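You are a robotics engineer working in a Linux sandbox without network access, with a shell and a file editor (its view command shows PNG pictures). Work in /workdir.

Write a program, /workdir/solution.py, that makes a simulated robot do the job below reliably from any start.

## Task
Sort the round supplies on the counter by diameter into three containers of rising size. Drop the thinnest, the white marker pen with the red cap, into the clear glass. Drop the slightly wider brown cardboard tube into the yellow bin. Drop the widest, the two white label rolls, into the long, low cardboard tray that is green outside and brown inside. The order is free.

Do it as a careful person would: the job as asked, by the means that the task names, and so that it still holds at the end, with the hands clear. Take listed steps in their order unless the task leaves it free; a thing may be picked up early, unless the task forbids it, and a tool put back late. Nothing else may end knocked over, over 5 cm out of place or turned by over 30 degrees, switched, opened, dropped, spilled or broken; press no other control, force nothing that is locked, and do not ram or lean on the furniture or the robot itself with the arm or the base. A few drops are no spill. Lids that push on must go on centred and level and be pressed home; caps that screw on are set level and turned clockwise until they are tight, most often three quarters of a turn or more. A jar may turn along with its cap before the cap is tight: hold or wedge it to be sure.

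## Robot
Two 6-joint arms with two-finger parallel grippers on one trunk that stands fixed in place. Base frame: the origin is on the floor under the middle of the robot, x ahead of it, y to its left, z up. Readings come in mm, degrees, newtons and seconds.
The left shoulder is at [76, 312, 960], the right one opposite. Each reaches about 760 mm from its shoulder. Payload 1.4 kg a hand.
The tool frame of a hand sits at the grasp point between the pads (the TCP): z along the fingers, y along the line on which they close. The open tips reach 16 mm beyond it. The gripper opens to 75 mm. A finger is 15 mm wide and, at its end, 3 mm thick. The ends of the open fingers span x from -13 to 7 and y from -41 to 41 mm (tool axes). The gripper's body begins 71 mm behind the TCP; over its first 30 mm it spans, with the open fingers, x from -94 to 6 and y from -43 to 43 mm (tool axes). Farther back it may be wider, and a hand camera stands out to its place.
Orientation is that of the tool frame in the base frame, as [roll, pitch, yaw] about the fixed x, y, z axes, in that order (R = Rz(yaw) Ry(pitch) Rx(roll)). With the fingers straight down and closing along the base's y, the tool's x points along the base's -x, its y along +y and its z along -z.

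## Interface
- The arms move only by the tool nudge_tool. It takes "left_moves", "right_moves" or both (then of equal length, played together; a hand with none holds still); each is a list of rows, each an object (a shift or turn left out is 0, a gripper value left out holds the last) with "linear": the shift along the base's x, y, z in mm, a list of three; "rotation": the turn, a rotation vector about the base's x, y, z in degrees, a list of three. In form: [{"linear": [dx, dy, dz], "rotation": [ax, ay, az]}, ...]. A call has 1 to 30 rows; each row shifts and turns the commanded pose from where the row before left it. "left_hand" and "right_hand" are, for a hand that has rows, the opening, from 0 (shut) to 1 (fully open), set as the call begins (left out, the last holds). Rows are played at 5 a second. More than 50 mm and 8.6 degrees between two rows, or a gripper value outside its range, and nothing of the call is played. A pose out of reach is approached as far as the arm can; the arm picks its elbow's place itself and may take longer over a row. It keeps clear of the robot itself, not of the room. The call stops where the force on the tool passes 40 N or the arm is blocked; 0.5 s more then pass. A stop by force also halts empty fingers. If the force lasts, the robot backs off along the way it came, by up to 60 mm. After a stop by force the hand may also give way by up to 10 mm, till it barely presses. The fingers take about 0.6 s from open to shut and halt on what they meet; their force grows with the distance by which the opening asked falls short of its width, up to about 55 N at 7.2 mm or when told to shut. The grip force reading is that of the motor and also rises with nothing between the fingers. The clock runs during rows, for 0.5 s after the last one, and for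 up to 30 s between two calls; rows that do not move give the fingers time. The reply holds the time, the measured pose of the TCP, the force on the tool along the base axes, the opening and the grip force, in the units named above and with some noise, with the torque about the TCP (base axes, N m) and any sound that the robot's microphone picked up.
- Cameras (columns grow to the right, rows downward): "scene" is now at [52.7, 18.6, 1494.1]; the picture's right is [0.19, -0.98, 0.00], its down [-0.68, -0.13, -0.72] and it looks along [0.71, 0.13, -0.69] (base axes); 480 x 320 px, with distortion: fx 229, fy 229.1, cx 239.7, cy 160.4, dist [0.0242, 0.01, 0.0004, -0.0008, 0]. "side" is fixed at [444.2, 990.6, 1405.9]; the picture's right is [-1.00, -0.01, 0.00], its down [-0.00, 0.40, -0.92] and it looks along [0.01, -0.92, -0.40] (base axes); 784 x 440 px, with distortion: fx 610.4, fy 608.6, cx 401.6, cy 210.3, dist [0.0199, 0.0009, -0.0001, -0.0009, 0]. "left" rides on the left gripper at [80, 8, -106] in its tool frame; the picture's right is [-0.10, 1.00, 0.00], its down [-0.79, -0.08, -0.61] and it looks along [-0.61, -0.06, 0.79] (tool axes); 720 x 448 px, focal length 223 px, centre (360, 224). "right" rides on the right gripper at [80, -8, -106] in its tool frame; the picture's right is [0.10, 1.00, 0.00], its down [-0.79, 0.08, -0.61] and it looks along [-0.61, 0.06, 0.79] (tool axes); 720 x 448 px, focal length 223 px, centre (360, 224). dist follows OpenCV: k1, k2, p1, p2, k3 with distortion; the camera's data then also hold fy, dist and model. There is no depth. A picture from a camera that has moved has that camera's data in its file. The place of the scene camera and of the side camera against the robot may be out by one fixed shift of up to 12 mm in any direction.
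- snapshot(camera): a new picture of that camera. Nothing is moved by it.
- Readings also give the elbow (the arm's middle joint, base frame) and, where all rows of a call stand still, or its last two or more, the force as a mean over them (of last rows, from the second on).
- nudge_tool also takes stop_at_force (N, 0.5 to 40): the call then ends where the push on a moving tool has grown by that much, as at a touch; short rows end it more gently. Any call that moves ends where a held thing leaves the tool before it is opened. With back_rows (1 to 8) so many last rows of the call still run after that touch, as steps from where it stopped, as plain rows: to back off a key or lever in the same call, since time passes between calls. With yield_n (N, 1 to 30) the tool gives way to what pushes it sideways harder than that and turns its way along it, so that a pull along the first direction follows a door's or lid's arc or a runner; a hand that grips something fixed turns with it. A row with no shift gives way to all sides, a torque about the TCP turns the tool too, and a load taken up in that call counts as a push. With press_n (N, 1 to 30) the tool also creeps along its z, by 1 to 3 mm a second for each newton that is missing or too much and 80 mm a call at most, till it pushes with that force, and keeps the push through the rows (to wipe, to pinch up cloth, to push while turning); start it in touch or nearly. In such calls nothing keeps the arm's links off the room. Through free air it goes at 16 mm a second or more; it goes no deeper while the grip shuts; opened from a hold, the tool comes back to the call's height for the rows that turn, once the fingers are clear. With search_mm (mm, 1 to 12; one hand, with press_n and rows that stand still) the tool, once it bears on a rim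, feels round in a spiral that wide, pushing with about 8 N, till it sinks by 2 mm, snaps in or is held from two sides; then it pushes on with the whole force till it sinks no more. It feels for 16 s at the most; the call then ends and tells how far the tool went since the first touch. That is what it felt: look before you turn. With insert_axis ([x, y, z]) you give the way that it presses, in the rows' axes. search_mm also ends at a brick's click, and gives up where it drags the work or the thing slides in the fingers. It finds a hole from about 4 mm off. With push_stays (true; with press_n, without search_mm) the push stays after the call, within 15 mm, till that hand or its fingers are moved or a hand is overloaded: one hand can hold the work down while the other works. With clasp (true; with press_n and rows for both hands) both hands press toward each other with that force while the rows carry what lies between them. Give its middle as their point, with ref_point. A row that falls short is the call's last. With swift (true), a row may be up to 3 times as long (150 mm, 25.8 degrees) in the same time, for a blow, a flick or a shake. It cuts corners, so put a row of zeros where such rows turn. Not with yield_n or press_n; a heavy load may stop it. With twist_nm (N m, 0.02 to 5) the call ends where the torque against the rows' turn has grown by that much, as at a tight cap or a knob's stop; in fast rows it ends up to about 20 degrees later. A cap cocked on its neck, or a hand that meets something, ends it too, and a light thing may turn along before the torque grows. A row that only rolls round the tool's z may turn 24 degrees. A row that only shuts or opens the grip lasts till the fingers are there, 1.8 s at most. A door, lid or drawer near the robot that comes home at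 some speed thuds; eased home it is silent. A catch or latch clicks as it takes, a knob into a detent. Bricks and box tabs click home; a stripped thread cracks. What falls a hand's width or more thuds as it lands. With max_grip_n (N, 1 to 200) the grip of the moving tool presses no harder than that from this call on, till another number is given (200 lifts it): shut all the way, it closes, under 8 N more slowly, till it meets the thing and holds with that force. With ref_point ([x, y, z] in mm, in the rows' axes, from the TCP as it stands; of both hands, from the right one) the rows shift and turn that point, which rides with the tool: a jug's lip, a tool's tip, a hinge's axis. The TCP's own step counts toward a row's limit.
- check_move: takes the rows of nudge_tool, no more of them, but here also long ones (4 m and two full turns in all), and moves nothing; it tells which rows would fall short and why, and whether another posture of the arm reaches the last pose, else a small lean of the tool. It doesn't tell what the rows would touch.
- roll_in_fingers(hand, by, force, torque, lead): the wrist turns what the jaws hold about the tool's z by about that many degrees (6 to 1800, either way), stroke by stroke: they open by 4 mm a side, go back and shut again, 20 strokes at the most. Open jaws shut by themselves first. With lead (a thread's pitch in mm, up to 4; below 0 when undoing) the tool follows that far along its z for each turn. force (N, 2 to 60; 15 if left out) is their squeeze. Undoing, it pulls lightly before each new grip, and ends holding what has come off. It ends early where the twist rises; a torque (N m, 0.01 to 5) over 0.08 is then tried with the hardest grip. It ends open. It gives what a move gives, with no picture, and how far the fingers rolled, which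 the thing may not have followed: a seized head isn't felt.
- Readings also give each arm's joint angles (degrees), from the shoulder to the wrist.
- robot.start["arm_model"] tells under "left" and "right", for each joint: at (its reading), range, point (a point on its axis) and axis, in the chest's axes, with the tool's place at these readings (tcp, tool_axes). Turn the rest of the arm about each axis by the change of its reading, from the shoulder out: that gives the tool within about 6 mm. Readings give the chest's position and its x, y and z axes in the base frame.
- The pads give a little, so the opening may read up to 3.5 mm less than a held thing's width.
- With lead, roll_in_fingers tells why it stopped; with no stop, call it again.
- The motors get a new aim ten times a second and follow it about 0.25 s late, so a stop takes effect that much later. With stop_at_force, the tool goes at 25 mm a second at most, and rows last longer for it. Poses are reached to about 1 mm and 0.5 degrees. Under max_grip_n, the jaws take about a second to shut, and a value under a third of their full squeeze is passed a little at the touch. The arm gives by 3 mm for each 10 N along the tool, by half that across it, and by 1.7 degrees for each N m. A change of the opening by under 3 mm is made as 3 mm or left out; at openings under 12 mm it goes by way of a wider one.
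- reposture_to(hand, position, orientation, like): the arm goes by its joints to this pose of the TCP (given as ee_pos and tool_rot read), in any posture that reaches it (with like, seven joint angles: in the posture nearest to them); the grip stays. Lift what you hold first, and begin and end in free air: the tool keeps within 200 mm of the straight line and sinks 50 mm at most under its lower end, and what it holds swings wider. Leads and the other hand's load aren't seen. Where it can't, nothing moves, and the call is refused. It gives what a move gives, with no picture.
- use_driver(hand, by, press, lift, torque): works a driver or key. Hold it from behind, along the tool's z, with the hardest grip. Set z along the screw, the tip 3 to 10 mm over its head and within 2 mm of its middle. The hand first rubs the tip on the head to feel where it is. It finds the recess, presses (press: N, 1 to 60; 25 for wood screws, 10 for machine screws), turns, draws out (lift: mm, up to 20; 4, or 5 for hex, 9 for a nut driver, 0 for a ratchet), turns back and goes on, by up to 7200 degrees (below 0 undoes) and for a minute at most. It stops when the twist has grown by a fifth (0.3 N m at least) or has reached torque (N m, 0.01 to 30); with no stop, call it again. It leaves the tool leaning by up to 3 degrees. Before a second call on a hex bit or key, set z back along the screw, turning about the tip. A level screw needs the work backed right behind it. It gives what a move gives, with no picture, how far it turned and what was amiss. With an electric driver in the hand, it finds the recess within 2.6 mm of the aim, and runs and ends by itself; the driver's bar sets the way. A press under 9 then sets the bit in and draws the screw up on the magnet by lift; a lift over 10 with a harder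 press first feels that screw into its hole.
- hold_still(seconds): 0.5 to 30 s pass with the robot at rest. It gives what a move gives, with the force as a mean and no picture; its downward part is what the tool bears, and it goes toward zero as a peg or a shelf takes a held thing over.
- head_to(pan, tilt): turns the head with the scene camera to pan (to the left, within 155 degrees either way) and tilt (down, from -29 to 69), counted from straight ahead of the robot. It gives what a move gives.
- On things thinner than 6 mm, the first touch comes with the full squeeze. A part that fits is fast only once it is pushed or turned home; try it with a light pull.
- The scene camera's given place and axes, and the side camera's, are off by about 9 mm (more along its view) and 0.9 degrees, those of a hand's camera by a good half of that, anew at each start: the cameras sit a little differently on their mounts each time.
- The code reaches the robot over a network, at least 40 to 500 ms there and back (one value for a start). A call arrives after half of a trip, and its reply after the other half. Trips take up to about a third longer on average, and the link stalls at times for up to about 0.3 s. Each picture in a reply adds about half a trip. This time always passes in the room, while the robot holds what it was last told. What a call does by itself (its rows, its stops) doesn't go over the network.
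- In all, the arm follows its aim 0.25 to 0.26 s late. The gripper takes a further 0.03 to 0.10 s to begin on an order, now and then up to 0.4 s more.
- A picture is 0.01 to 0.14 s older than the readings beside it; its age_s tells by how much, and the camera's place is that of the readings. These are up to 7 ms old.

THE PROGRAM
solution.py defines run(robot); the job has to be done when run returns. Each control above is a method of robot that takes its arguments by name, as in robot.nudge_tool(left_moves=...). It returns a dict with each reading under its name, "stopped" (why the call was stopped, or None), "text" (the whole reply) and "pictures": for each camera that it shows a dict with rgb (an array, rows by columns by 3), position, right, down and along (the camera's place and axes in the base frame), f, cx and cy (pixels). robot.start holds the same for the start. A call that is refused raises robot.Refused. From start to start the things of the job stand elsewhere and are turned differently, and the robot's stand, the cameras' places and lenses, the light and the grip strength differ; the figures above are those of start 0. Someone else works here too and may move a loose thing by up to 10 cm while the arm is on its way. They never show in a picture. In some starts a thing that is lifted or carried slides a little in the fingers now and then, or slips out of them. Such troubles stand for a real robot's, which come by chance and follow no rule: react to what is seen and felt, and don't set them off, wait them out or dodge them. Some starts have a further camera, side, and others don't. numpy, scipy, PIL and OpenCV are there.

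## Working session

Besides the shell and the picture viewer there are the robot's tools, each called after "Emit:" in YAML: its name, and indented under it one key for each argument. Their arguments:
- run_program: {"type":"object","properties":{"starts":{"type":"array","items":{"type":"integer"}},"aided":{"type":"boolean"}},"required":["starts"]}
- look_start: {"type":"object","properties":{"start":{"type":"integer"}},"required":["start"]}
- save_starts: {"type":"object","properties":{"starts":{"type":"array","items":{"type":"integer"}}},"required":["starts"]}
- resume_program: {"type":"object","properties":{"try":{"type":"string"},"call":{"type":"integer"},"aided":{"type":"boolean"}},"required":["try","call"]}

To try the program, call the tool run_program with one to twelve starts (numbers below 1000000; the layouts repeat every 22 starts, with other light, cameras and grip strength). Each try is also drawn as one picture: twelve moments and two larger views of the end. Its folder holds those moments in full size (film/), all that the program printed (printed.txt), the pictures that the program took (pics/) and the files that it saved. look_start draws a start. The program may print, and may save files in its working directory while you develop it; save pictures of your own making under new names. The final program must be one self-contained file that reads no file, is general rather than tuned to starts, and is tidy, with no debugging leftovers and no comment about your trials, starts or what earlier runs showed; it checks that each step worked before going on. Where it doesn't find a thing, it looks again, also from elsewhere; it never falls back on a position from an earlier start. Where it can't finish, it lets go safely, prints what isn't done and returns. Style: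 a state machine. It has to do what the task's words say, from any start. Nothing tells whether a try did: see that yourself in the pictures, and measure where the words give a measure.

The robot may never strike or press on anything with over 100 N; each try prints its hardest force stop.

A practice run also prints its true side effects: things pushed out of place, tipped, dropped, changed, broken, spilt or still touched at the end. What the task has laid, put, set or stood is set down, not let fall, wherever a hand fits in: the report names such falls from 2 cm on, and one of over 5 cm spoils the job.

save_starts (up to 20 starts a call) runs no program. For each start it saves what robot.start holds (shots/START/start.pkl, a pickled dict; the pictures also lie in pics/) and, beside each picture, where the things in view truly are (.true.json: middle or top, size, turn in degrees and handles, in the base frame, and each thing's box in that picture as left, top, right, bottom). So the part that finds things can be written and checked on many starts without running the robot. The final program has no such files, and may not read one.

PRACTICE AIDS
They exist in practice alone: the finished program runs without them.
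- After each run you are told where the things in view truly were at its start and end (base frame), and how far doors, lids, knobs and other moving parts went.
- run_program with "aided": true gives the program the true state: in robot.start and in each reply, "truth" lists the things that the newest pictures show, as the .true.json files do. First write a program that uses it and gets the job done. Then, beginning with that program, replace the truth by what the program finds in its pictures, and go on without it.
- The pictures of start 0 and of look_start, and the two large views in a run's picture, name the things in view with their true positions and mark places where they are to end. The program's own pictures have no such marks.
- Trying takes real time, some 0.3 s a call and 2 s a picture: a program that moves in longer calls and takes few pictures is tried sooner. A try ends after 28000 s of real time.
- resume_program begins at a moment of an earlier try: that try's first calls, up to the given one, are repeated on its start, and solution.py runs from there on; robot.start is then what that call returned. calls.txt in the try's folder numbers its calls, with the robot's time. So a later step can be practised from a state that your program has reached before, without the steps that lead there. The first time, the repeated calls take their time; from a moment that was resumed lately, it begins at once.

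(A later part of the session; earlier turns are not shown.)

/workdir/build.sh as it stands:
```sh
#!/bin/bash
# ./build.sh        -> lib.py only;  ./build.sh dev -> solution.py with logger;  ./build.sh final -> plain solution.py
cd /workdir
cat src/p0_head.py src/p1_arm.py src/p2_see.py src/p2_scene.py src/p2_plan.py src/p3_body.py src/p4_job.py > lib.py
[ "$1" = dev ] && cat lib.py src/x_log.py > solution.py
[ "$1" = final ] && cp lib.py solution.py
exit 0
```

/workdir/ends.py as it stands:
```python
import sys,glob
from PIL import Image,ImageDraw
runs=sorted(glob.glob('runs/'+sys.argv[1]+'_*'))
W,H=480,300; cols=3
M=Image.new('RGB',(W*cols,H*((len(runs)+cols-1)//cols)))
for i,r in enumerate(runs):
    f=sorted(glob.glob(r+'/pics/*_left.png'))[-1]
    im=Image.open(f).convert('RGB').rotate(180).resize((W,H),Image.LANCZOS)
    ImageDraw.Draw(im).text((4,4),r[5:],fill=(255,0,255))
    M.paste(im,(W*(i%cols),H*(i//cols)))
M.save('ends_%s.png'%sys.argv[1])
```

View /workdir/ends_018.png

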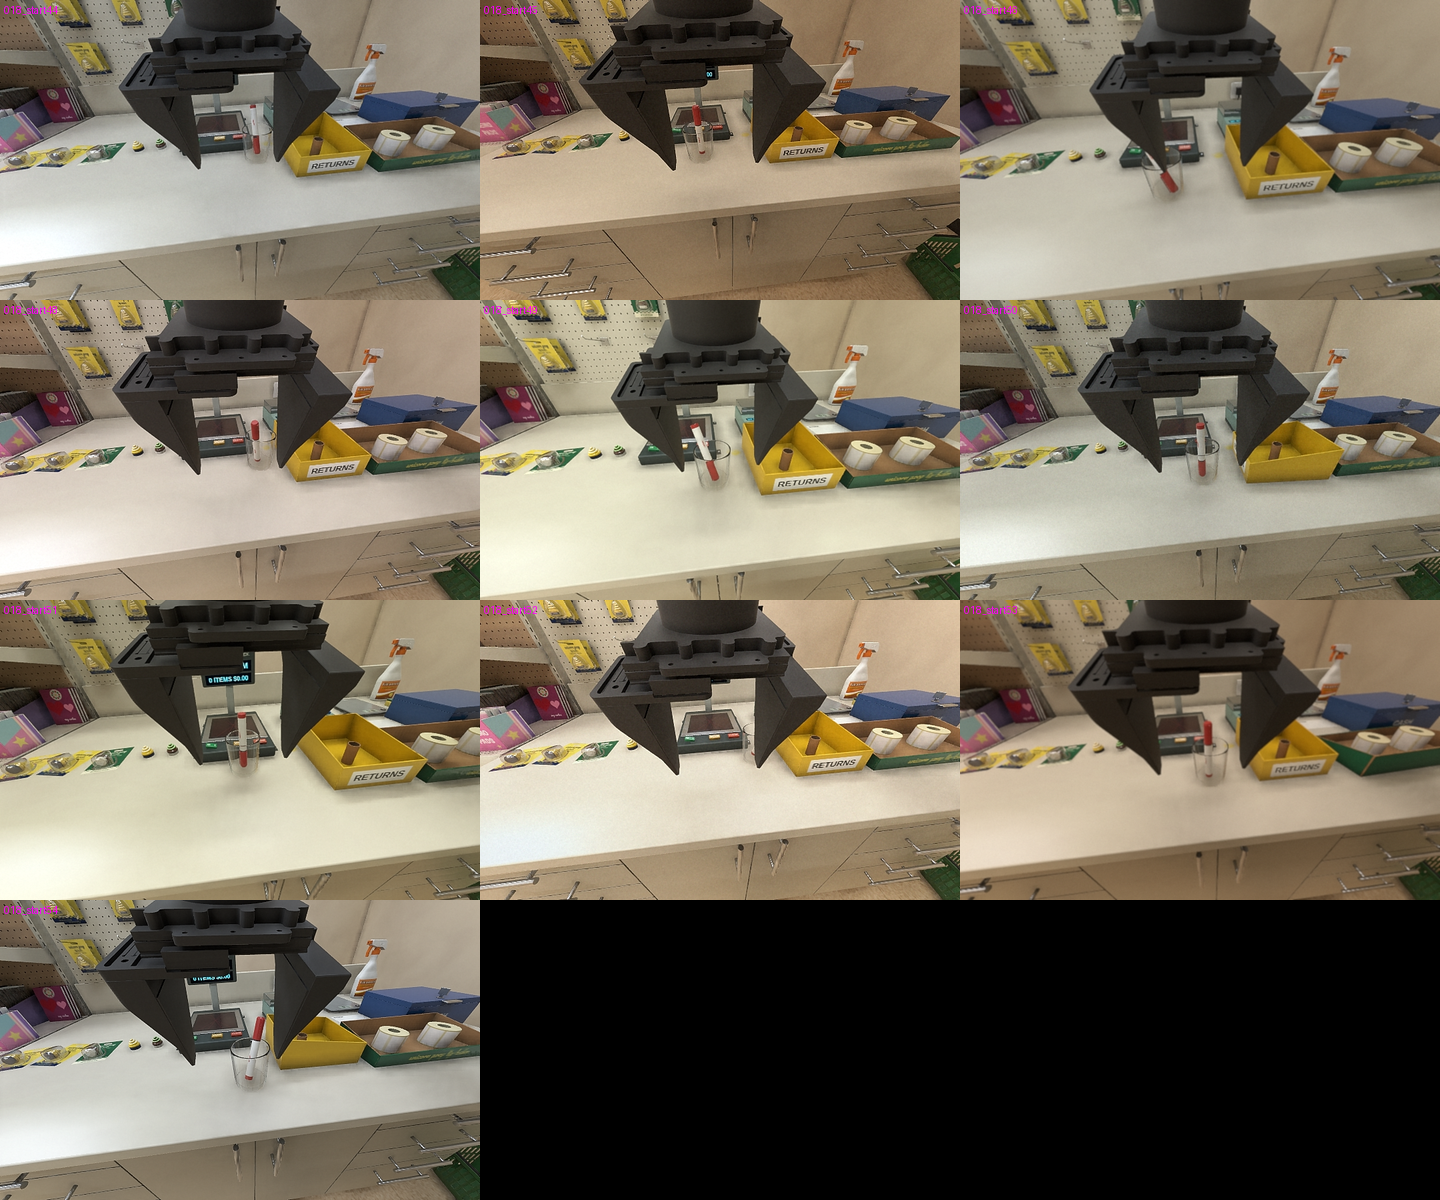

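Emit:
run_program:
  starts: [55,56,58,59,60,61,62,63,64]

```text
start 55: the program ran to its end; ended at 211 s after 116 calls; force stops 0; side effects: none; picture: runs/019_start55/film.png
truly, at the start (base frame, mm): marker pen middle [470.0, 329.0, 869.0], turned 126.0 degrees; water glass middle [600.0, 205.0, 906.0], turned -164.0 degrees; spent label core middle [474.0, -82.0, 887.0], turned -107.0 degrees; returns bin middle [640.0, -60.0, 902.0], turned -90.0 degrees; label roll middle [482.0, -304.0, 887.0], turned -12.0 degrees; lip balm tray top [610.0, -330.0, 862.0], turned -90.0 degrees; label roll middle [483.0, -185.0, 887.0], turned 66.0 degrees; lip balm tray middle [610.0, -330.0, 890.0], turned -90.0 degrees; mint lip balm middle [750.0, 605.0, 877.0], turned -85.0 degrees; top supply chest drawer middle [744.0, -420.0, 744.0], slid to 0.0 (shut 0.0, open 615.0); lemon swirl lid middle [750.0, 490.0, 883.0], turned -90.0 degrees; lemon lip balm tester middle [750.0, 490.0, 866.0], turned -90.0 degrees; cash box key middle [722.0, -530.0, 946.0], turned to 0.0 degrees (shut 0.0, open 90.0); mint swirl lid middle [750.0, 415.0, 883.0], turned -90.0 degrees; price checker switch middle [706.0, 288.0, 899.0], turned to 12.0 degrees (shut -12.0, open 12.0); stock card middle [820.0, -330.0, 860.0], turned -90.0 degrees
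truly, at the end (base frame, mm): marker pen middle [598.0, 201.0, 940.0], turned -24.0 degrees; water glass middle [600.0, 205.0, 906.0], turned -164.0 degrees; spent label core middle [621.0, -60.0, 890.0], turned -127.0 degrees; returns bin middle [640.0, -60.0, 902.0], turned -90.0 degrees; label roll middle [608.0, -260.0, 890.0], turned -15.0 degrees; lip balm tray top [610.0, -330.0, 862.0], turned -90.0 degrees; label roll middle [614.0, -402.0, 890.0], turned 47.0 degrees; lip balm tray middle [610.0, -330.0, 890.0], turned -90.0 degrees; cash box key middle [722.0, -530.0, 946.0], turned to 0.0 degrees (shut 0.0, open 90.0); price checker switch middle [706.0, 288.0, 899.0], turned to 12.0 degrees (shut -12.0, open 12.0); mint swirl lid middle [750.0, 415.0, 883.0], turned -90.0 degrees; lemon swirl lid middle [750.0, 490.0, 883.0], turned -90.0 degrees; mint lip balm tester middle [750.0, 415.0, 866.0], turned -90.0 degrees; lemon lip balm tester middle [750.0, 490.0, 866.0], turned -90.0 degrees; void key middle [706.0, 210.0, 898.0], slid to -0.0 (shut 0.0, open 3.0)
truly, parts that move: top supply chest drawer slides from 0 (shut) to 615 (open) mm: 0 at the start, 0 to 0 on the way, 0 at the end; cash box key turns from 0 (shut) to 90 (open) degrees: 0 at the start, 0 to 0 on the way, 0 at the end; price checker switch turns from -12 (shut) to 12 (open) degrees: 12 at the start, 12 to 12 on the way, 12 at the end; void key slides from 0 (shut) to 3 (open) mm: -0 at the start, -0 to -0 on the way, -0 at the end; clear key slides from 0 (shut) to 3 (open) mm: -0 at the start, -0 to -0 on the way, -0 at the end; print key slides from 0 (shut) to 3 (open) mm: -0 at the start, -0 to -0 on the way, -0 at the end; label printer lid turns from 0 (shut) to 110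 (open) degrees: -0 at the start, -0 to -0 on the way, -0 at the end; right counter cupboard door turns from 0 (shut) to 108 (open) degrees: 0 at the start, 0 to 0 on the way, 0 at the end
Done: all supplies are in their containers.

start 56: the program ran to its end; ended at 237 s after 128 calls; force stops 0; side effects: none; picture: runs/019_start56/film.png
truly, at the start (base frame, mm): marker pen middle [609.0, 200.0, 869.0], turned -2.0 degrees; water glass middle [539.0, 116.0, 906.0], turned -110.0 degrees; spent label core middle [439.0, 31.0, 887.0], turned -20.0 degrees; returns bin middle [640.0, -60.0, 902.0], turned -90.0 degrees; label roll middle [469.0, -328.0, 887.0], turned -174.0 degrees; lip balm tray top [610.0, -330.0, 862.0], turned -90.0 degrees; label roll middle [481.0, -72.0, 887.0], turned -158.0 degrees; price checker switch middle [706.0, 288.0, 899.0], turned to 12.0 degrees (shut -12.0, open 12.0); lip balm tray middle [610.0, -330.0, 890.0], turned -90.0 degrees; void key middle [706.0, 210.0, 898.0], slid to -0.0 (shut 0.0, open 3.0); clear key middle [706.0, 150.0, 898.0], slid to -0.0 (shut 0.0, open 3.0); lemon swirl lid middle [750.0, 490.0, 883.0], turned -90.0 degrees; lemon lip balm tester middle [750.0, 490.0, 866.0], turned -90.0 degrees; left counter cupboard door middle [479.0, 299.0, 491.0], turned to 0.0 degrees (shut 0.0, open 108.0)
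truly, at the end (base frame, mm): marker pen middle [620.0, 104.0, 939.0], turned -86.0 degrees; water glass middle [617.0, 107.0, 906.0], turned -111.0 degrees; spent label core middle [619.0, -60.0, 890.0], turned -32.0 degrees; returns bin middle [640.0, -60.0, 902.0], turned -90.0 degrees; label roll middle [614.0, -403.0, 890.0], turned -174.0 degrees; lip balm tray top [610.0, -330.0, 862.0], turned -90.0 degrees; label roll middle [602.0, -263.0, 890.0], turned 168.0 degrees; lip balm tray middle [610.0, -330.0, 890.0], turned -90.0 degrees; cash box key middle [722.0, -530.0, 946.0], turned to 0.0 degrees (shut 0.0, open 90.0); price checker switch middle [706.0, 288.0, 899.0], turned to 12.0 degrees (shut -12.0, open 12.0); mint swirl lid middle [750.0, 415.0, 883.0], turned -90.0 degrees; lemon swirl lid middle [750.0, 490.0, 883.0], turned -90.0 degrees; mint lip balm tester middle [750.0, 415.0, 866.0], turned -90.0 degrees; void key middle [706.0, 210.0, 898.0], slid to -0.0 (shut 0.0, open 3.0); lemon lip balm tester middle [750.0, 490.0, 866.0], turned -90.0 degrees
truly, parts that move: price checker switch turns from -12 (shut) to 12 (open) degrees: 12 at the start, 12 to 12 on the way, 12 at the end; void key slides from 0 (shut) to 3 (open) mm: -0 at the start, -0 to -0 on the way, -0 at the end; clear key slides from 0 (shut) to 3 (open) mm: -0 at the start, -0 to -0 on the way, -0 at the end; left counter cupboard door turns from 0 (shut) to 108 (open) degrees: 0 at the start, 0 to 0 on the way, 0 at the end; print key slides from 0 (shut) to 3 (open) mm: -0 at the start, -0 to -0 on the way, -0 at the end; cash box key turns from 0 (shut) to 90 (open) degrees: 0 at the start, 0 to 0 on the way, 0 at the end; right counter cupboard door turns from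 0 (shut) to 108 (open) degrees: 0 at the start, 0 to 0 on the way, 0 at the end; label printer lid turns from 0 (shut) to 110 (open) degrees: -0 at the start, -0 to -0 on the way, -0 at the end
Done: all supplies are in their containers.

start 58: the program ran to its end; ended at 240 s after 118 calls; force stops 0; side effects: none; picture: runs/019_start58/film.png
truly, at the start (base frame, mm): marker pen middle [448.0, 253.0, 869.0], turned 82.0 degrees; water glass middle [597.0, 267.0, 906.0], turned 70.0 degrees; spent label core middle [456.0, 154.0, 887.0], turned -25.0 degrees; returns bin middle [640.0, 40.0, 902.0], turned -90.0 degrees; label roll middle [477.0, -183.0, 887.0], turned -177.0 degrees; lip balm tray top [610.0, -230.0, 862.0], turned -90.0 degrees; label roll middle [474.0, -10.0, 887.0], turned -167.0 degrees; lip balm tray middle [610.0, -230.0, 890.0], turned -90.0 degrees; void key middle [706.0, 310.0, 898.0], slid to -0.0 (shut 0.0, open 3.0); clear key middle [706.0, 250.0, 898.0], slid to -0.0 (shut 0.0, open 3.0); price checker switch middle [706.0, 388.0, 899.0], turned to 12.0 degrees (shut -12.0, open 12.0); cash box key middle [722.0, -430.0, 946.0], turned to 0.0 degrees (shut 0.0, open 90.0); top supply chest drawer middle [744.0, -320.0, 744.0], slid to 0.0 (shut 0.0, open 615.0); cash box middle [790.0, -430.0, 897.0], turned -90.0 degrees; mint swirl lid middle [750.0, 515.0, 883.0], turned -90.0 degrees; cash box lid middle [787.0, -430.0, 950.0], turned to -0.0 degrees (shut 0.0, open 105.0)
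truly, at the end (base frame, mm): marker pen middle [595.0, 265.0, 940.0], turned 30.0 degrees; water glass middle [597.0, 267.0, 906.0], turned 70.0 degrees; spent label core middle [618.0, 36.0, 890.0], turned -15.0 degrees; returns bin middle [640.0, 40.0, 902.0], turned -90.0 degrees; label roll middle [615.0, -301.0, 890.0], turned 175.0 degrees; lip balm tray top [610.0, -230.0, 862.0], turned -90.0 degrees; label roll middle [612.0, -161.0, 890.0], turned 165.0 degrees; lip balm tray middle [610.0, -230.0, 890.0], turned -90.0 degrees; cash box key middle [722.0, -430.0, 946.0], turned to 0.0 degrees (shut 0.0, open 90.0); price checker switch middle [706.0, 388.0, 899.0], turned to 12.0 degrees (shut -12.0, open 12.0); void key middle [706.0, 310.0, 898.0], slid to -0.0 (shut 0.0, open 3.0); clear key middle [706.0, 250.0, 898.0], slid to -0.0 (shut 0.0, open 3.0); mint swirl lid middle [750.0, 515.0, 883.0], turned -90.0 degrees; cash box lid middle [787.0, -430.0, 950.0], turned to -0.0 degrees (shut 0.0, open 105.0); mint lip balm tester middle [750.0, 515.0, 866.0], turned -90.0 degrees
truly, parts that move: void key slides from 0 (shut) to 3 (open) mm: -0 at the start, -0 to -0 on the way, -0 at the end; clear key slides from 0 (shut) to 3 (open) mm: -0 at the start, -0 to -0 on the way, -0 at the end; price checker switch turns from -12 (shut) to 12 (open) degrees: 12 at the start, 12 to 12 on the way, 12 at the end; cash box key turns from 0 (shut) to 90 (open) degrees: 0 at the start, 0 to 0 on the way, 0 at the end; top supply chest drawer slides from 0 (shut) to 615 (open) mm: 0 at the start, 0 to 0 on the way, 0 at the end; cash box lid turns from 0 (shut) to 105 (open) degrees: -0 at the start, -0 to -0 on the way, -0 at the end; print key slides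 from 0 (shut) to 3 (open) mm: -0 at the start, -0 to -0 on the way, -0 at the end; right counter cupboard door turns from 0 (shut) to 108 (open) degrees: 0 at the start, 0 to 0 on the way, 0 at the end
Done: all supplies are in their containers.

start 59: the program ran to its end; ended at 241 s after 121 calls; force stops 0; side effects: none; picture: runs/019_start59/film.png
truly, at the start (base frame, mm): marker pen middle [428.0, 412.0, 869.0], turned 81.0 degrees; water glass middle [580.0, 239.0, 906.0], turned -159.0 degrees; spent label core middle [450.0, 50.0, 887.0], turned -27.0 degrees; returns bin middle [590.0, 40.0, 902.0], turned -90.0 degrees; label roll middle [424.0, -186.0, 887.0], turned 52.0 degrees; lip balm tray top [560.0, -230.0, 862.0], turned -90.0 degrees; label roll middle [415.0, -45.0, 887.0], turned 117.0 degrees; lip balm tray middle [560.0, -230.0, 890.0], turned -90.0 degrees; cash box key middle [672.0, -430.0, 946.0], turned to 0.0 degrees (shut 0.0, open 90.0); top supply chest drawer middle [694.0, -320.0, 744.0], slid to 0.0 (shut 0.0, open 615.0); cash box middle [740.0, -430.0, 897.0], turned -90.0 degrees; cash box lid middle [737.0, -430.0, 950.0], turned to -0.0 degrees (shut 0.0, open 105.0); stock card middle [770.0, -230.0, 860.0], turned -90.0 degrees; price checker switch middle [656.0, 388.0, 899.0], turned to 12.0 degrees (shut -12.0, open 12.0); lemon swirl lid middle [700.0, 590.0, 883.0], turned -90.0 degrees; lemon lip balm tester middle [700.0, 590.0, 866.0], turned -90.0 degrees
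truly, at the end (base frame, mm): marker pen middle [576.0, 240.0, 940.0], turned -65.0 degrees; water glass middle [580.0, 239.0, 906.0], turned -159.0 degrees; spent label core middle [571.0, 37.0, 890.0], turned -14.0 degrees; returns bin middle [591.0, 39.0, 902.0], turned -90.0 degrees; label roll middle [564.0, -160.0, 890.0], turned 41.0 degrees; lip balm tray top [560.0, -230.0, 862.0], turned -90.0 degrees; label roll middle [558.0, -300.0, 890.0], turned 89.0 degrees; cash box key middle [672.0, -430.0, 946.0], turned to 0.0 degrees (shut 0.0, open 90.0); price checker switch middle [656.0, 388.0, 899.0], turned to 12.0 degrees (shut -12.0, open 12.0); lip balm tray middle [560.0, -230.0, 890.0], turned -90.0 degrees; void key middle [656.0, 310.0, 898.0], slid to -0.0 (shut 0.0, open 3.0); clear key middle [656.0, 250.0, 898.0], slid to -0.0 (shut 0.0, open 3.0); cash box lid middle [737.0, -430.0, 950.0], turned to -0.0 degrees (shut 0.0, open 105.0); mint swirl lid middle [700.0, 515.0, 883.0], turned -90.0 degrees; mint lip balm tester middle [700.0, 515.0, 866.0], turned -90.0 degrees; cash box middle [740.0, -430.0, 897.0], turned -90.0 degrees
truly, parts that move: cash box key turns from 0 (shut) to 90 (open) degrees: 0 at the start, 0 to 0 on the way, 0 at the end; top supply chest drawer slides from 0 (shut) to 615 (open) mm: 0 at the start, 0 to 0 on the way, 0 at the end; cash box lid turns from 0 (shut) to 105 (open) degrees: -0 at the start, -0 to -0 on the way, -0 at the end; price checker switch turns from -12 (shut) to 12 (open) degrees: 12 at the start, 12 to 12 on the way, 12 at the end; clear key slides from 0 (shut) to 3 (open) mm: -0 at the start, -0 to -0 on the way, -0 at the end; void key slides from 0 (shut) to 3 (open) mm: -0 at the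 start, -0 to -0 on the way, -0 at the end; print key slides from 0 (shut) to 3 (open) mm: -0 at the start, -0 to -0 on the way, -0 at the end; label printer lid turns from 0 (shut) to 110 (open) degrees: -0 at the start, -0 to -0 on the way, -0 at the end
Done: all supplies are in their containers.

start 60: the program ran to its end; ended at 256 s after 116 calls; force stops 0; side effects: none; picture: runs/019_start60/film.png
truly, at the start (base frame, mm): marker pen middle [490.0, 161.0, 869.0], turned 98.0 degrees; water glass middle [587.0, 154.0, 906.0], turned -110.0 degrees; spent label core middle [448.0, -42.0, 887.0], turned -164.0 degrees; returns bin middle [590.0, -10.0, 902.0], turned -90.0 degrees; label roll middle [423.0, -285.0, 887.0], turned -115.0 degrees; lip balm tray top [560.0, -280.0, 862.0], turned -90.0 degrees; label roll middle [430.0, -110.0, 887.0], turned -90.0 degrees; lip balm tray middle [560.0, -280.0, 890.0], turned -90.0 degrees; price checker switch middle [656.0, 338.0, 899.0], turned to 12.0 degrees (shut -12.0, open 12.0); void key middle [656.0, 260.0, 898.0], slid to -0.0 (shut 0.0, open 3.0); clear key middle [656.0, 200.0, 898.0], slid to -0.0 (shut 0.0, open 3.0); mint swirl lid middle [700.0, 465.0, 883.0], turned -90.0 degrees; lemon swirl lid middle [700.0, 540.0, 883.0], turned -90.0 degrees; lemon lip balm tester middle [700.0, 540.0, 866.0], turned -90.0 degrees; left counter cupboard door middle [429.0, 349.0, 491.0], turned to 0.0 degrees (shut 0.0, open 108.0); cash box key middle [672.0, -480.0, 946.0], turned to 0.0 degrees (shut 0.0, open 90.0)
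truly, at the end (base frame, mm): marker pen middle [582.0, 151.0, 940.0], turned -94.0 degrees; water glass middle [587.0, 154.0, 906.0], turned -110.0 degrees; spent label core middle [569.0, -10.0, 890.0], turned -138.0 degrees; returns bin middle [590.0, -10.0, 902.0], turned -90.0 degrees; label roll middle [563.0, -209.0, 890.0], turned -116.0 degrees; lip balm tray top [560.0, -280.0, 862.0], turned -90.0 degrees; label roll middle [559.0, -349.0, 890.0], turned -117.0 degrees; lip balm tray middle [560.0, -280.0, 890.0], turned -90.0 degrees; cash box key middle [672.0, -480.0, 946.0], turned to 0.0 degrees (shut 0.0, open 90.0); price checker switch middle [656.0, 338.0, 899.0], turned to 12.0 degrees (shut -12.0, open 12.0); void key middle [656.0, 260.0, 898.0], slid to -0.0 (shut 0.0, open 3.0); mint swirl lid middle [700.0, 465.0, 883.0], turned -90.0 degrees; mint lip balm tester middle [700.0, 465.0, 866.0], turned -90.0 degrees; cash box lid middle [737.0, -480.0, 950.0], turned to -0.0 degrees (shut 0.0, open 105.0); lemon swirl lid middle [700.0, 540.0, 883.0], turned -90.0 degrees; clear key middle [656.0, 200.0, 898.0], slid to -0.0 (shut 0.0, open 3.0)
truly, parts that move: price checker switch turns from -12 (shut) to 12 (open) degrees: 12 at the start, 12 to 12 on the way, 12 at the end; void key slides from 0 (shut) to 3 (open) mm: -0 at the start, -0 to -0 on the way, -0 at the end; clear key slides from 0 (shut) to 3 (open) mm: -0 at the start, -0 to -0 on the way, -0 at the end; left counter cupboard door turns from 0 (shut) to 108 (open) degrees: 0 at the start, 0 to 0 on the way, 0 at the end; cash box key turns from 0 (shut) to 90 (open) degrees: 0 at the start, 0 to 0 on the way, 0 at the end; print key slides from 0 (shut) to 3 (open)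 mm: -0 at the start, -0 to -0 on the way, -0 at the end; cash box lid turns from 0 (shut) to 105 (open) degrees: -0 at the start, -0 to -0 on the way, -0 at the end; label printer lid turns from 0 (shut) to 110 (open) degrees: -0 at the start, -0 to -0 on the way, -0 at the end
Done: all supplies are in their containers.

start 61: the program ran to its end; ended at 236 s after 122 calls; force stops 0; side effects: none; picture: runs/019_start61/film.png
truly, at the start (base frame, mm): marker pen middle [539.0, 239.0, 869.0], turned -80.0 degrees; water glass middle [634.0, 259.0, 906.0], turned -46.0 degrees; spent label core middle [516.0, 65.0, 887.0], turned 51.0 degrees; returns bin middle [680.0, 33.0, 902.0], turned 86.0 degrees; label roll middle [521.0, -332.0, 887.0], turned 95.0 degrees; lip balm tray top [660.0, -280.0, 862.0], turned -90.0 degrees; label roll middle [524.0, -134.0, 887.0], turned 25.0 degrees; lip balm tray middle [660.0, -280.0, 890.0], turned -90.0 degrees; price checker switch middle [756.0, 338.0, 899.0], turned to 12.0 degrees (shut -12.0, open 12.0); void key middle [756.0, 260.0, 898.0], slid to -0.0 (shut 0.0, open 3.0); clear key middle [756.0, 200.0, 898.0], slid to -0.0 (shut 0.0, open 3.0); cash box key middle [772.0, -480.0, 946.0], turned to 0.0 degrees (shut 0.0, open 90.0); left counter cupboard door middle [529.0, 349.0, 491.0], turned to 0.0 degrees (shut 0.0, open 108.0); top supply chest drawer middle [794.0, -370.0, 744.0], slid to 0.0 (shut 0.0, open 615.0); mint swirl lid middle [800.0, 465.0, 883.0], turned -90.0 degrees
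truly, at the end (base frame, mm): marker pen middle [630.0, 261.0, 940.0], turned 46.0 degrees; water glass middle [634.0, 259.0, 906.0], turned -46.0 degrees; spent label core middle [655.0, 28.0, 890.0], turned 71.0 degrees; returns bin middle [680.0, 33.0, 902.0], turned 86.0 degrees; label roll middle [662.0, -348.0, 890.0], turned 101.0 degrees; lip balm tray top [660.0, -280.0, 862.0], turned -90.0 degrees; label roll middle [662.0, -212.0, 890.0], turned 7.0 degrees; lip balm tray middle [660.0, -280.0, 890.0], turned -90.0 degrees; cash box key middle [772.0, -480.0, 946.0], turned to 0.0 degrees (shut 0.0, open 90.0); price checker switch middle [756.0, 338.0, 899.0], turned to 12.0 degrees (shut -12.0, open 12.0)
truly, parts that move: price checker switch turns from -12 (shut) to 12 (open) degrees: 12 at the start, 12 to 12 on the way, 12 at the end; void key slides from 0 (shut) to 3 (open) mm: -0 at the start, -0 to -0 on the way, -0 at the end; clear key slides from 0 (shut) to 3 (open) mm: -0 at the start, -0 to -0 on the way, -0 at the end; cash box key turns from 0 (shut) to 90 (open) degrees: 0 at the start, 0 to 0 on the way, 0 at the end; left counter cupboard door turns from 0 (shut) to 108 (open) degrees: 0 at the start, 0 to 0 on the way, 0 at the end; top supply chest drawer slides from 0 (shut) to 615 (open) mm: 0 at the start, 0 to 0 on the way, 0 at the end; print key slides from 0 (shut) to 3 (open) mm: -0 at the start, -0 to -0 on the way, -0 at the end; label printer lid turns from 0 (shut) to 110 (open) degrees: -0 at the start, -0 to -0 on the way, -0 at the end
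Done: all supplies are in their containers.

start 62: the program ran to its end; ended at 318 s after 151 calls; force stops 0; side effects: none; picture: runs/019_start62/film.png
truly, at the start (base frame, mm): marker pen middle [458.0, 372.0, 869.0], turned 167.0 degrees; water glass middle [563.0, 276.0, 906.0], turned -28.0 degrees; spent label core middle [414.0, 25.0, 887.0], turned -92.0 degrees; returns bin middle [579.0, 2.0, 902.0], turned -89.0 degrees; label roll middle [412.0, -257.0, 887.0], turned 60.0 degrees; lip balm tray top [560.0, -280.0, 862.0], turned -90.0 degrees; label roll middle [418.0, -63.0, 887.0], turned 169.0 degrees; lip balm tray middle [560.0, -280.0, 890.0], turned -90.0 degrees; mint lip balm middle [700.0, 655.0, 877.0], turned -85.0 degrees; lemon swirl lid middle [700.0, 540.0, 883.0], turned -90.0 degrees; mint swirl lid middle [700.0, 465.0, 883.0], turned -90.0 degrees; price checker switch middle [656.0, 338.0, 899.0], turned to 12.0 degrees (shut -12.0, open 12.0); cash box key middle [672.0, -480.0, 946.0], turned to 0.0 degrees (shut 0.0, open 90.0); top supply chest drawer middle [694.0, -370.0, 744.0], slid to 0.0 (shut 0.0, open 615.0); lemon lip balm middle [705.0, 770.0, 877.0], turned -102.0 degrees; void key middle [656.0, 260.0, 898.0], slid to -0.0 (shut 0.0, open 3.0)
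truly, at the end (base frame, mm): marker pen middle [584.0, 277.0, 936.0], turned -168.0 degrees; water glass middle [563.0, 276.0, 906.0], turned -28.0 degrees; spent label core middle [559.0, -3.0, 890.0], turned -54.0 degrees; returns bin middle [579.0, 2.0, 902.0], turned -89.0 degrees; label roll middle [565.0, -215.0, 890.0], turned 51.0 degrees; lip balm tray top [560.0, -280.0, 862.0], turned -90.0 degrees; label roll middle [560.0, -354.0, 890.0], turned 138.0 degrees; lip balm tray middle [560.0, -280.0, 890.0], turned -90.0 degrees; cash box key middle [672.0, -480.0, 946.0], turned to 0.0 degrees (shut 0.0, open 90.0); price checker switch middle [656.0, 338.0, 899.0], turned to 12.0 degrees (shut -12.0, open 12.0); void key middle [656.0, 260.0, 898.0], slid to -0.0 (shut 0.0, open 3.0); mint swirl lid middle [700.0, 465.0, 883.0], turned -90.0 degrees; mint lip balm tester middle [700.0, 465.0, 866.0], turned -90.0 degrees; cash box lid middle [737.0, -480.0, 950.0], turned to -0.0 degrees (shut 0.0, open 105.0); lemon swirl lid middle [700.0, 540.0, 883.0], turned -90.0 degrees; lemon lip balm tester middle [700.0, 540.0, 866.0], turned -90.0 degrees
truly, parts that move: price checker switch turns from -12 (shut) to 12 (open) degrees: 12 at the start, 12 to 12 on the way, 12 at the end; cash box key turns from 0 (shut) to 90 (open) degrees: 0 at the start, 0 to 0 on the way, 0 at the end; top supply chest drawer slides from 0 (shut) to 615 (open) mm: 0 at the start, 0 to 0 on the way, 0 at the end; void key slides from 0 (shut) to 3 (open) mm: -0 at the start, -0 to -0 on the way, -0 at the end; clear key slides from 0 (shut) to 3 (open) mm: -0 at the start, -0 to -0 on the way, -0 at the end; print key slides from 0 (shut) to 3 (open) mm: -0 at the start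, -0 to -0 on the way, -0 at the end; cash box lid turns from 0 (shut) to 105 (open) degrees: -0 at the start, -0 to -0 on the way, -0 at the end; right counter cupboard door turns from 0 (shut) to 108 (open) degrees: 0 at the start, 0 to 0 on the way, 0 at the end
The roll slipped out of the fingers.
The roll slipped out of the fingers.
Done: all supplies are in their containers.

start 63: the program ran to its end; ended at 240 s after 121 calls; force stops 0; side effects: none; picture: runs/019_start63/film.png
truly, at the start (base frame, mm): marker pen middle [530.0, 318.0, 869.0], turned 104.0 degrees; water glass middle [626.0, 261.0, 906.0], turned 90.0 degrees; spent label core middle [438.0, 72.0, 887.0], turned -99.0 degrees; returns bin middle [640.0, -10.0, 902.0], turned -90.0 degrees; label roll middle [470.0, -247.0, 887.0], turned 178.0 degrees; lip balm tray top [610.0, -280.0, 862.0], turned -90.0 degrees; label roll middle [451.0, -130.0, 887.0], turned 127.0 degrees; lip balm tray middle [610.0, -280.0, 890.0], turned -90.0 degrees; lemon swirl lid middle [750.0, 540.0, 883.0], turned -90.0 degrees; mint lip balm middle [750.0, 655.0, 877.0], turned -85.0 degrees; price checker switch middle [706.0, 338.0, 899.0], turned to 12.0 degrees (shut -12.0, open 12.0); mint swirl lid middle [750.0, 465.0, 883.0], turned -90.0 degrees; mint lip balm tester middle [750.0, 465.0, 866.0], turned -90.0 degrees
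truly, at the end (base frame, mm): marker pen middle [622.0, 259.0, 940.0], turned -27.0 degrees; water glass middle [626.0, 261.0, 906.0], turned 90.0 degrees; spent label core middle [618.0, -11.0, 890.0], turned -131.0 degrees; returns bin middle [640.0, -10.0, 902.0], turned -90.0 degrees; label roll middle [614.0, -352.0, 890.0], turned 172.0 degrees; lip balm tray top [610.0, -280.0, 862.0], turned -90.0 degrees; label roll middle [611.0, -209.0, 890.0], turned 105.0 degrees; lip balm tray middle [610.0, -280.0, 890.0], turned -90.0 degrees; cash box key middle [722.0, -480.0, 946.0], turned to 0.0 degrees (shut 0.0, open 90.0); price checker switch middle [706.0, 338.0, 899.0], turned to 12.0 degrees (shut -12.0, open 12.0); void key middle [706.0, 260.0, 898.0], slid to -0.0 (shut 0.0, open 3.0); mint swirl lid middle [750.0, 465.0, 883.0], turned -90.0 degrees; mint lip balm tester middle [750.0, 465.0, 866.0], turned -90.0 degrees; cash box lid middle [787.0, -480.0, 950.0], turned to -0.0 degrees (shut 0.0, open 105.0); lemon swirl lid middle [750.0, 540.0, 883.0], turned -90.0 degrees; clear key middle [706.0, 200.0, 898.0], slid to -0.0 (shut 0.0, open 3.0)
truly, parts that move: price checker switch turns from -12 (shut) to 12 (open) degrees: 12 at the start, 12 to 12 on the way, 12 at the end; clear key slides from 0 (shut) to 3 (open) mm: -0 at the start, -0 to -0 on the way, -0 at the end; void key slides from 0 (shut) to 3 (open) mm: -0 at the start, -0 to -0 on the way, -0 at the end; cash box key turns from 0 (shut) to 90 (open) degrees: 0 at the start, 0 to 0 on the way, 0 at the end; print key slides from 0 (shut) to 3 (open) mm: -0 at the start, -0 to -0 on the way, -0 at the end; cash box lid turns from 0 (shut) to 105 (open) degrees: -0 at the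 start, -0 to -0 on the way, -0 at the end; right counter cupboard door turns from 0 (shut) to 108 (open) degrees: 0 at the start, 0 to 0 on the way, 0 at the end; label printer lid turns from 0 (shut) to 110 (open) degrees: -0 at the start, -0 to -0 on the way, -0 at the end
Done: all supplies are in their containers.

start 64: the program ran to its end; ended at 290 s after 135 calls; force stops 0; side effects: none; picture: runs/019_start64/film.png
truly, at the start (base frame, mm): marker pen middle [620.0, 344.0, 869.0], turned 150.0 degrees; water glass middle [652.0, 214.0, 906.0], turned -114.0 degrees; spent label core middle [484.0, 160.0, 887.0], turned 13.0 degrees; returns bin middle [690.0, 40.0, 902.0], turned -90.0 degrees; label roll middle [532.0, -208.0, 887.0], turned -80.0 degrees; lip balm tray top [660.0, -230.0, 862.0], turned -90.0 degrees; label roll middle [508.0, -33.0, 887.0], turned -178.0 degrees; lip balm tray middle [660.0, -230.0, 890.0], turned -90.0 degrees; void key middle [756.0, 310.0, 898.0], slid to -0.0 (shut 0.0, open 3.0); clear key middle [756.0, 250.0, 898.0], slid to -0.0 (shut 0.0, open 3.0); price checker switch middle [756.0, 388.0, 899.0], turned to 12.0 degrees (shut -12.0, open 12.0); cash box key middle [772.0, -430.0, 946.0], turned to 0.0 degrees (shut 0.0, open 90.0); top supply chest drawer middle [794.0, -320.0, 744.0], slid to 0.0 (shut 0.0, open 615.0); left counter cupboard door middle [529.0, 399.0, 491.0], turned to 0.0 degrees (shut 0.0, open 108.0)
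truly, at the end (base frame, mm): marker pen middle [642.0, 221.0, 940.0], turned -28.0 degrees; water glass middle [652.0, 214.0, 906.0], turned -114.0 degrees; spent label core middle [673.0, 35.0, 890.0], turned 23.0 degrees; returns bin middle [690.0, 40.0, 902.0], turned -90.0 degrees; label roll middle [665.0, -156.0, 890.0], turned -95.0 degrees; lip balm tray top [660.0, -230.0, 862.0], turned -90.0 degrees; label roll middle [666.0, -300.0, 890.0], turned -142.0 degrees; lip balm tray middle [660.0, -230.0, 890.0], turned -90.0 degrees; cash box key middle [772.0, -430.0, 946.0], turned to 0.0 degrees (shut 0.0, open 90.0); price checker switch middle [756.0, 388.0, 899.0], turned to 12.0 degrees (shut -12.0, open 12.0); void key middle [756.0, 310.0, 898.0], slid to -0.0 (shut 0.0, open 3.0)
truly, parts that move: void key slides from 0 (shut) to 3 (open) mm: -0 at the start, -0 to -0 on the way, -0 at the end; clear key slides from 0 (shut) to 3 (open) mm: -0 at the start, -0 to -0 on the way, -0 at the end; price checker switch turns from -12 (shut) to 12 (open) degrees: 12 at the start, 12 to 12 on the way, 12 at the end; cash box key turns from 0 (shut) to 90 (open) degrees: 0 at the start, 0 to 0 on the way, 0 at the end; top supply chest drawer slides from 0 (shut) to 615 (open) mm: 0 at the start, 0 to 0 on the way, 0 at the end; left counter cupboard door turns from 0 (shut) to 108 (open) degrees: 0 at the start, 0 to 0 on the way, 0 at the end; print key slides from 0 (shut) to 3 (open) mm: -0 at the start, -0 to -0 on the way, -0 at the end; cash box lid turns from 0 (shut) to 105 (open) degrees: -0 at the start, -0 to -0 on the way, -0 at the end
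Done: all supplies are in their containers.
```

```bash
cd /workdir && python ends.py 019; head -c 600 runs/019_start62/calls.txt; echo; for r in runs/018_* runs/019_*; do echo "$r: $(grep -c -i 'stop' $r/calls.txt) $(grep -i 'stopped\|left the' $r/calls.txt | cut -c1-200 | head -5)"; done | cut -c1-400; sed -n 30,100p runs/019_start62/calls.txt | cut -c1-140
```

```text
1 2.5 s nudge_tool
2 6.1 s nudge_tool
3 6.4 s snapshot
4 6.8 s snapshot
5 9.4 s nudge_tool
6 9.7 s snapshot
7 10.2 s snapshot
8 14.7 s nudge_tool
9 15.0 s snapshot
10 15.5 s snapshot
11 18.1 s nudge_tool
12 18.4 s snapshot
13 18.9 s snapshot
14 24.9 s nudge_tool
15 28.9 s nudge_tool
16 30.7 s nudge_tool
17 32.4 s nudge_tool
18 34.2 s nudge_tool
19 34.5 s snapshot
20 36.9 s nudge_tool
21 40.9 s nudge_tool
22 42.7 s nudge_tool
23 45.9 s nudge_tool
24 48.3 s nudge_tool
25 48.6 s snapshot
26 51.7 s nudge_tool
27 52.0 s snapshot
28 55.2 s nudge_tool
29 57.0 s nudge_tool
30 57.3 s snapshot
31 63.2 s
runs/018_start44: 0 
runs/018_start45: 0 
runs/018_start46: 0 
runs/018_start48: 0 
runs/018_start49: 0 
runs/018_start50: 0 
runs/018_start51: 0 
runs/018_start52: 0 
runs/018_start53: 0 
runs/018_start54: 0 
runs/019_start55: 0 
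runs/019_start56: 0 
runs/019_start58: 0 
runs/019_start59: 0 
runs/019_start60: 0 
runs/019_start61: 0 
runs/019_start62: 0 
runs/019_start63: 0 
runs/019_start64: 0 
30 57.3 s snapshot
31 63.2 s nudge_tool
32 64.6 s nudge_tool
33 67.4 s nudge_tool
34 67.7 s snapshot
35 69.6 s nudge_tool
36 72.8 s nudge_tool
37 73.1 s snapshot
38 73.6 s snapshot
39 76.2 s nudge_tool
40 76.5 s snapshot
41 77.0 s snapshot
42 82.8 s nudge_tool
43 85.6 s nudge_tool
44 85.9 s snapshot
45 88.3 s nudge_tool
46 92.2 s nudge_tool
47 94.0 s nudge_tool
48 96.0 s nudge_tool
49 99.5 s nudge_tool
50 101.3 s hold_still
51 104.0 s nudge_tool
52 107.2 s nudge_tool
53 107.5 s snapshot
54 108.0 s snapshot
55 110.7 s nudge_tool
56 111.0 s snapshot
57 111.5 s snapshot
58 118.1 s nudge_tool
59 120.8 s nudge_tool
60 121.2 s snapshot
61 123.5 s nudge_tool
62 127.4 s nudge_tool
63 129.2 s nudge_tool
64 132.2 s nudge_tool
65 134.5 s nudge_tool
66 136.3 s hold_still
67 138.6 s nudge_tool
68 140.4 s nudge_tool
69 143.8 s nudge_tool
70 144.0 s snapshot
71 144.5 s snapshot
72 147.1 s nudge_tool
73 147.4 s snapshot
74 147.9 s snapshot
75 153.7 s nudge_tool
76 156.4 s nudge_tool
77 158.2 s nudge_tool
78 158.5 s snapshot
79 163.1 s nudge_tool
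80 164.9 s nudge_tool
81 167.1 s nudge_tool
82 169.6 s nudge_tool
83 169.9 s snapshot
84 172.8 s nudge_tool
85 173.1 s snapshot
86 176.2 s nudge_tool
87 178.0 s nudge_tool
88 178.3 s snapshot
89 183.2 s nudge_tool
90 185.4 s nudge_tool
91 187.8 s nudge_tool
92 188.1 s snapshot
93 192.6 s nudge_tool
94 192.9 s snapshot
95 193.4 s snapshot
96 197.1 s nudge_tool
97 197.4 s snapshot
98 198.0 s snapshot
99 203.8 s nudge_tool
100 206.8 s nudge_tool
```

View /workdir/ends_019.png

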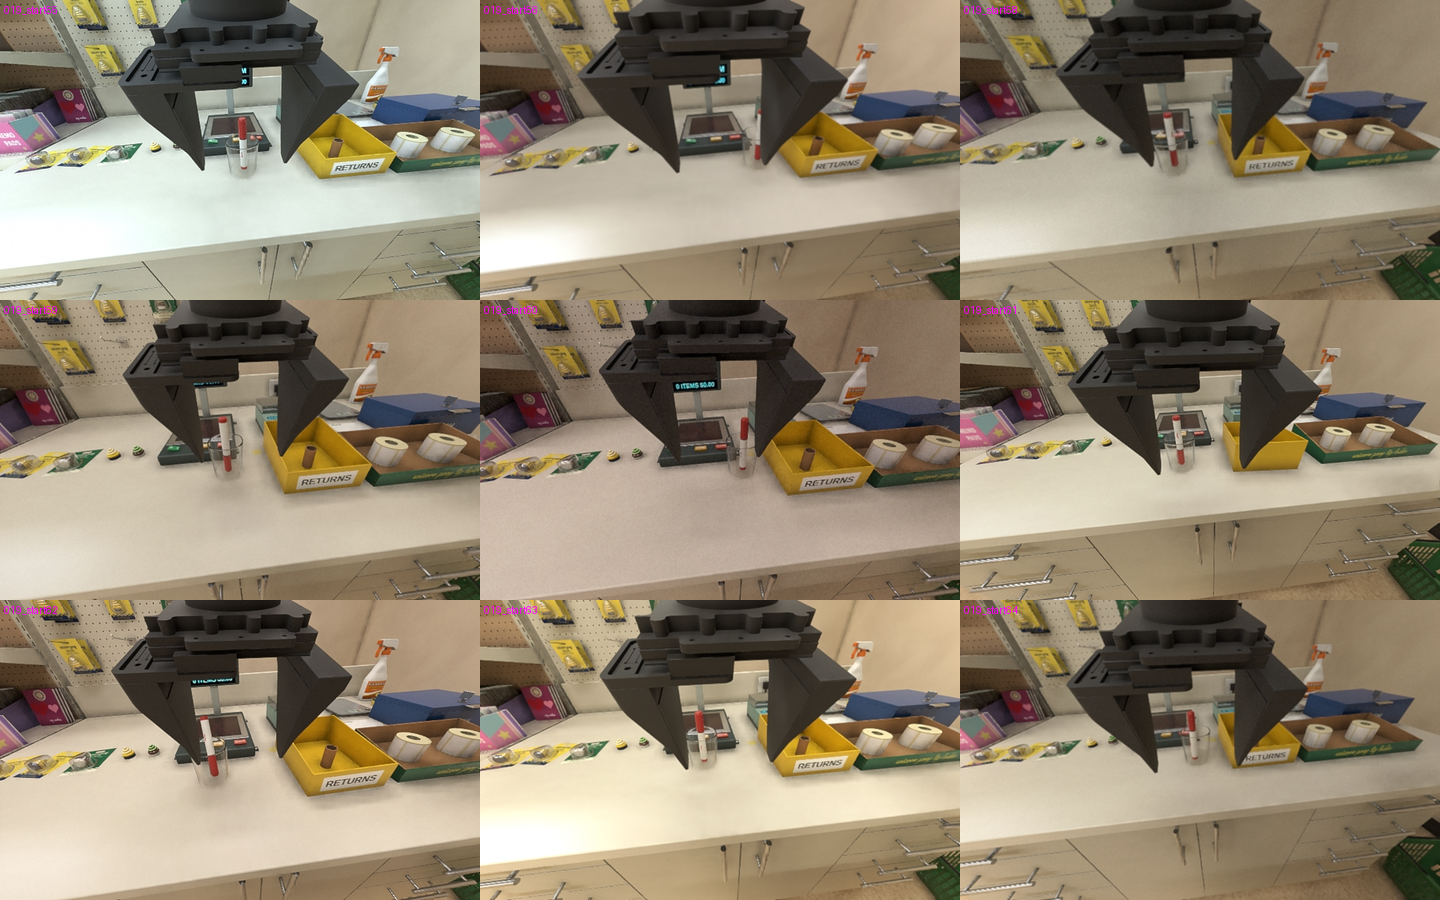

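View /workdir/runs/019_start62/film.png

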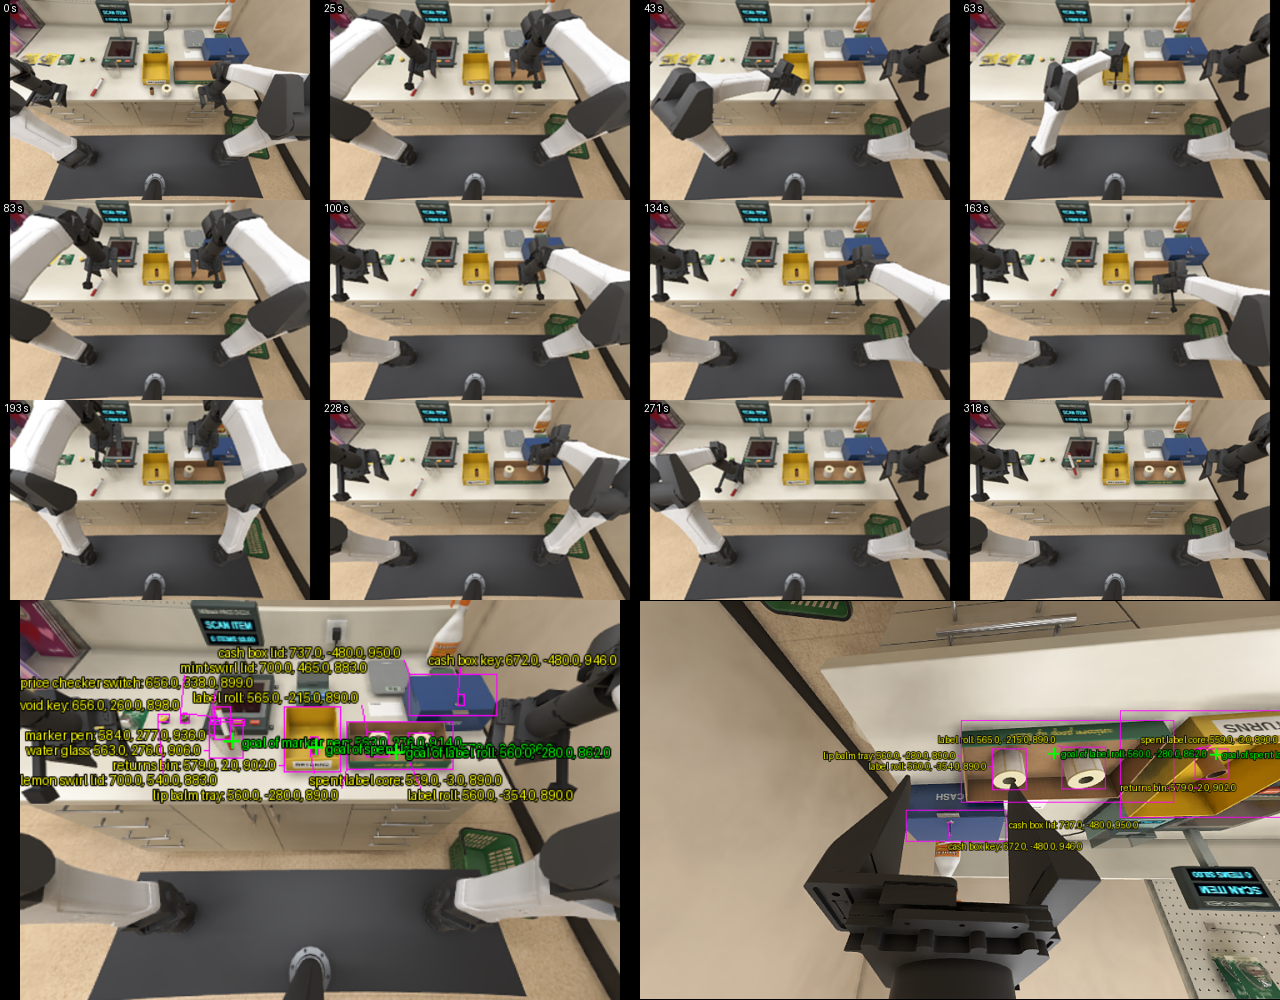

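View /workdir/runs/019_start56/film.png

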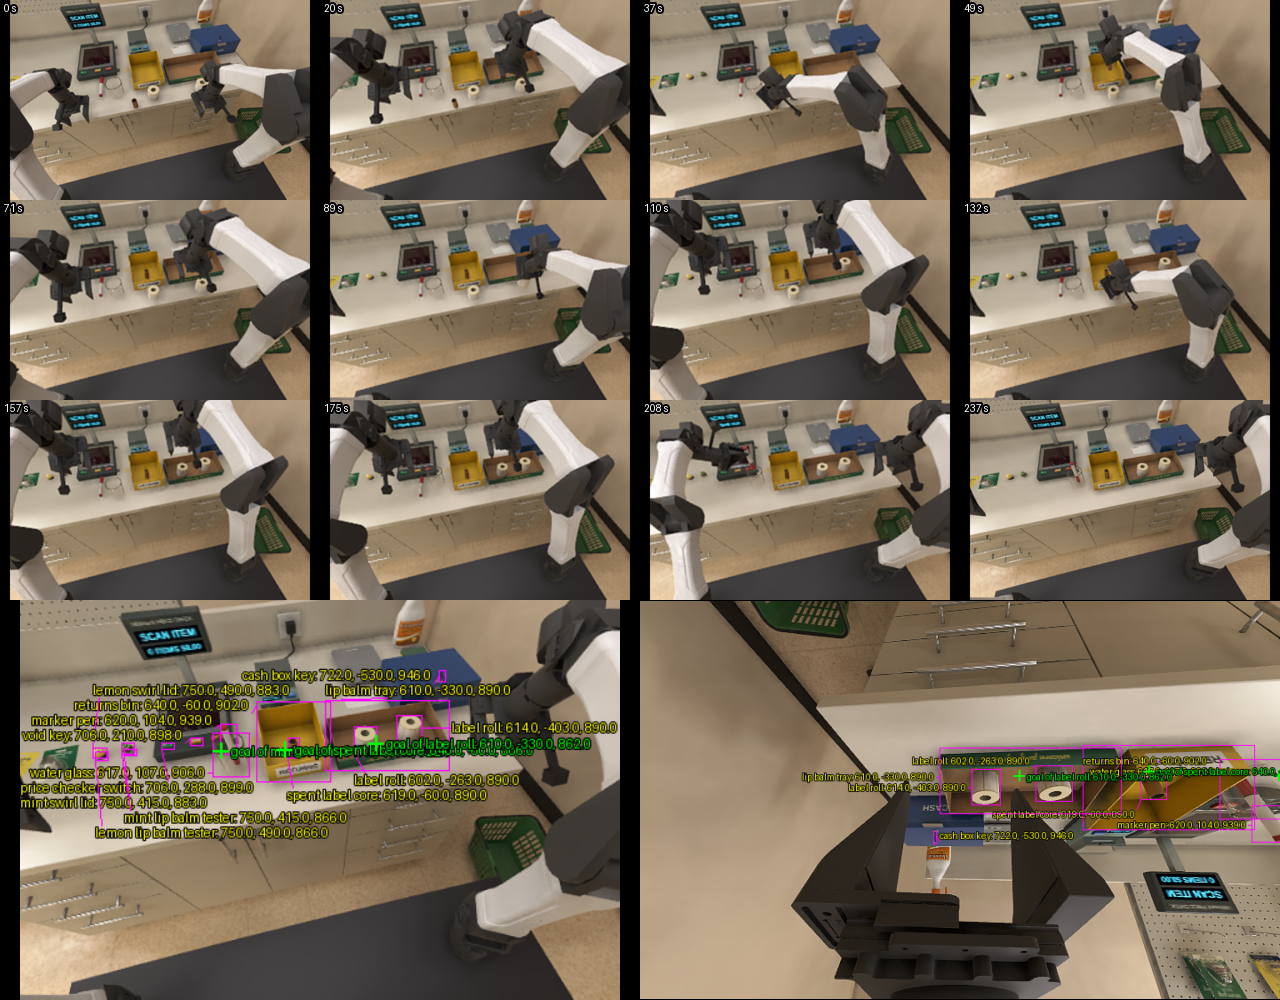

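```bash
cd /workdir && cp solution.py final_v1.py && ./build.sh dev
```

```text
(no output)
```

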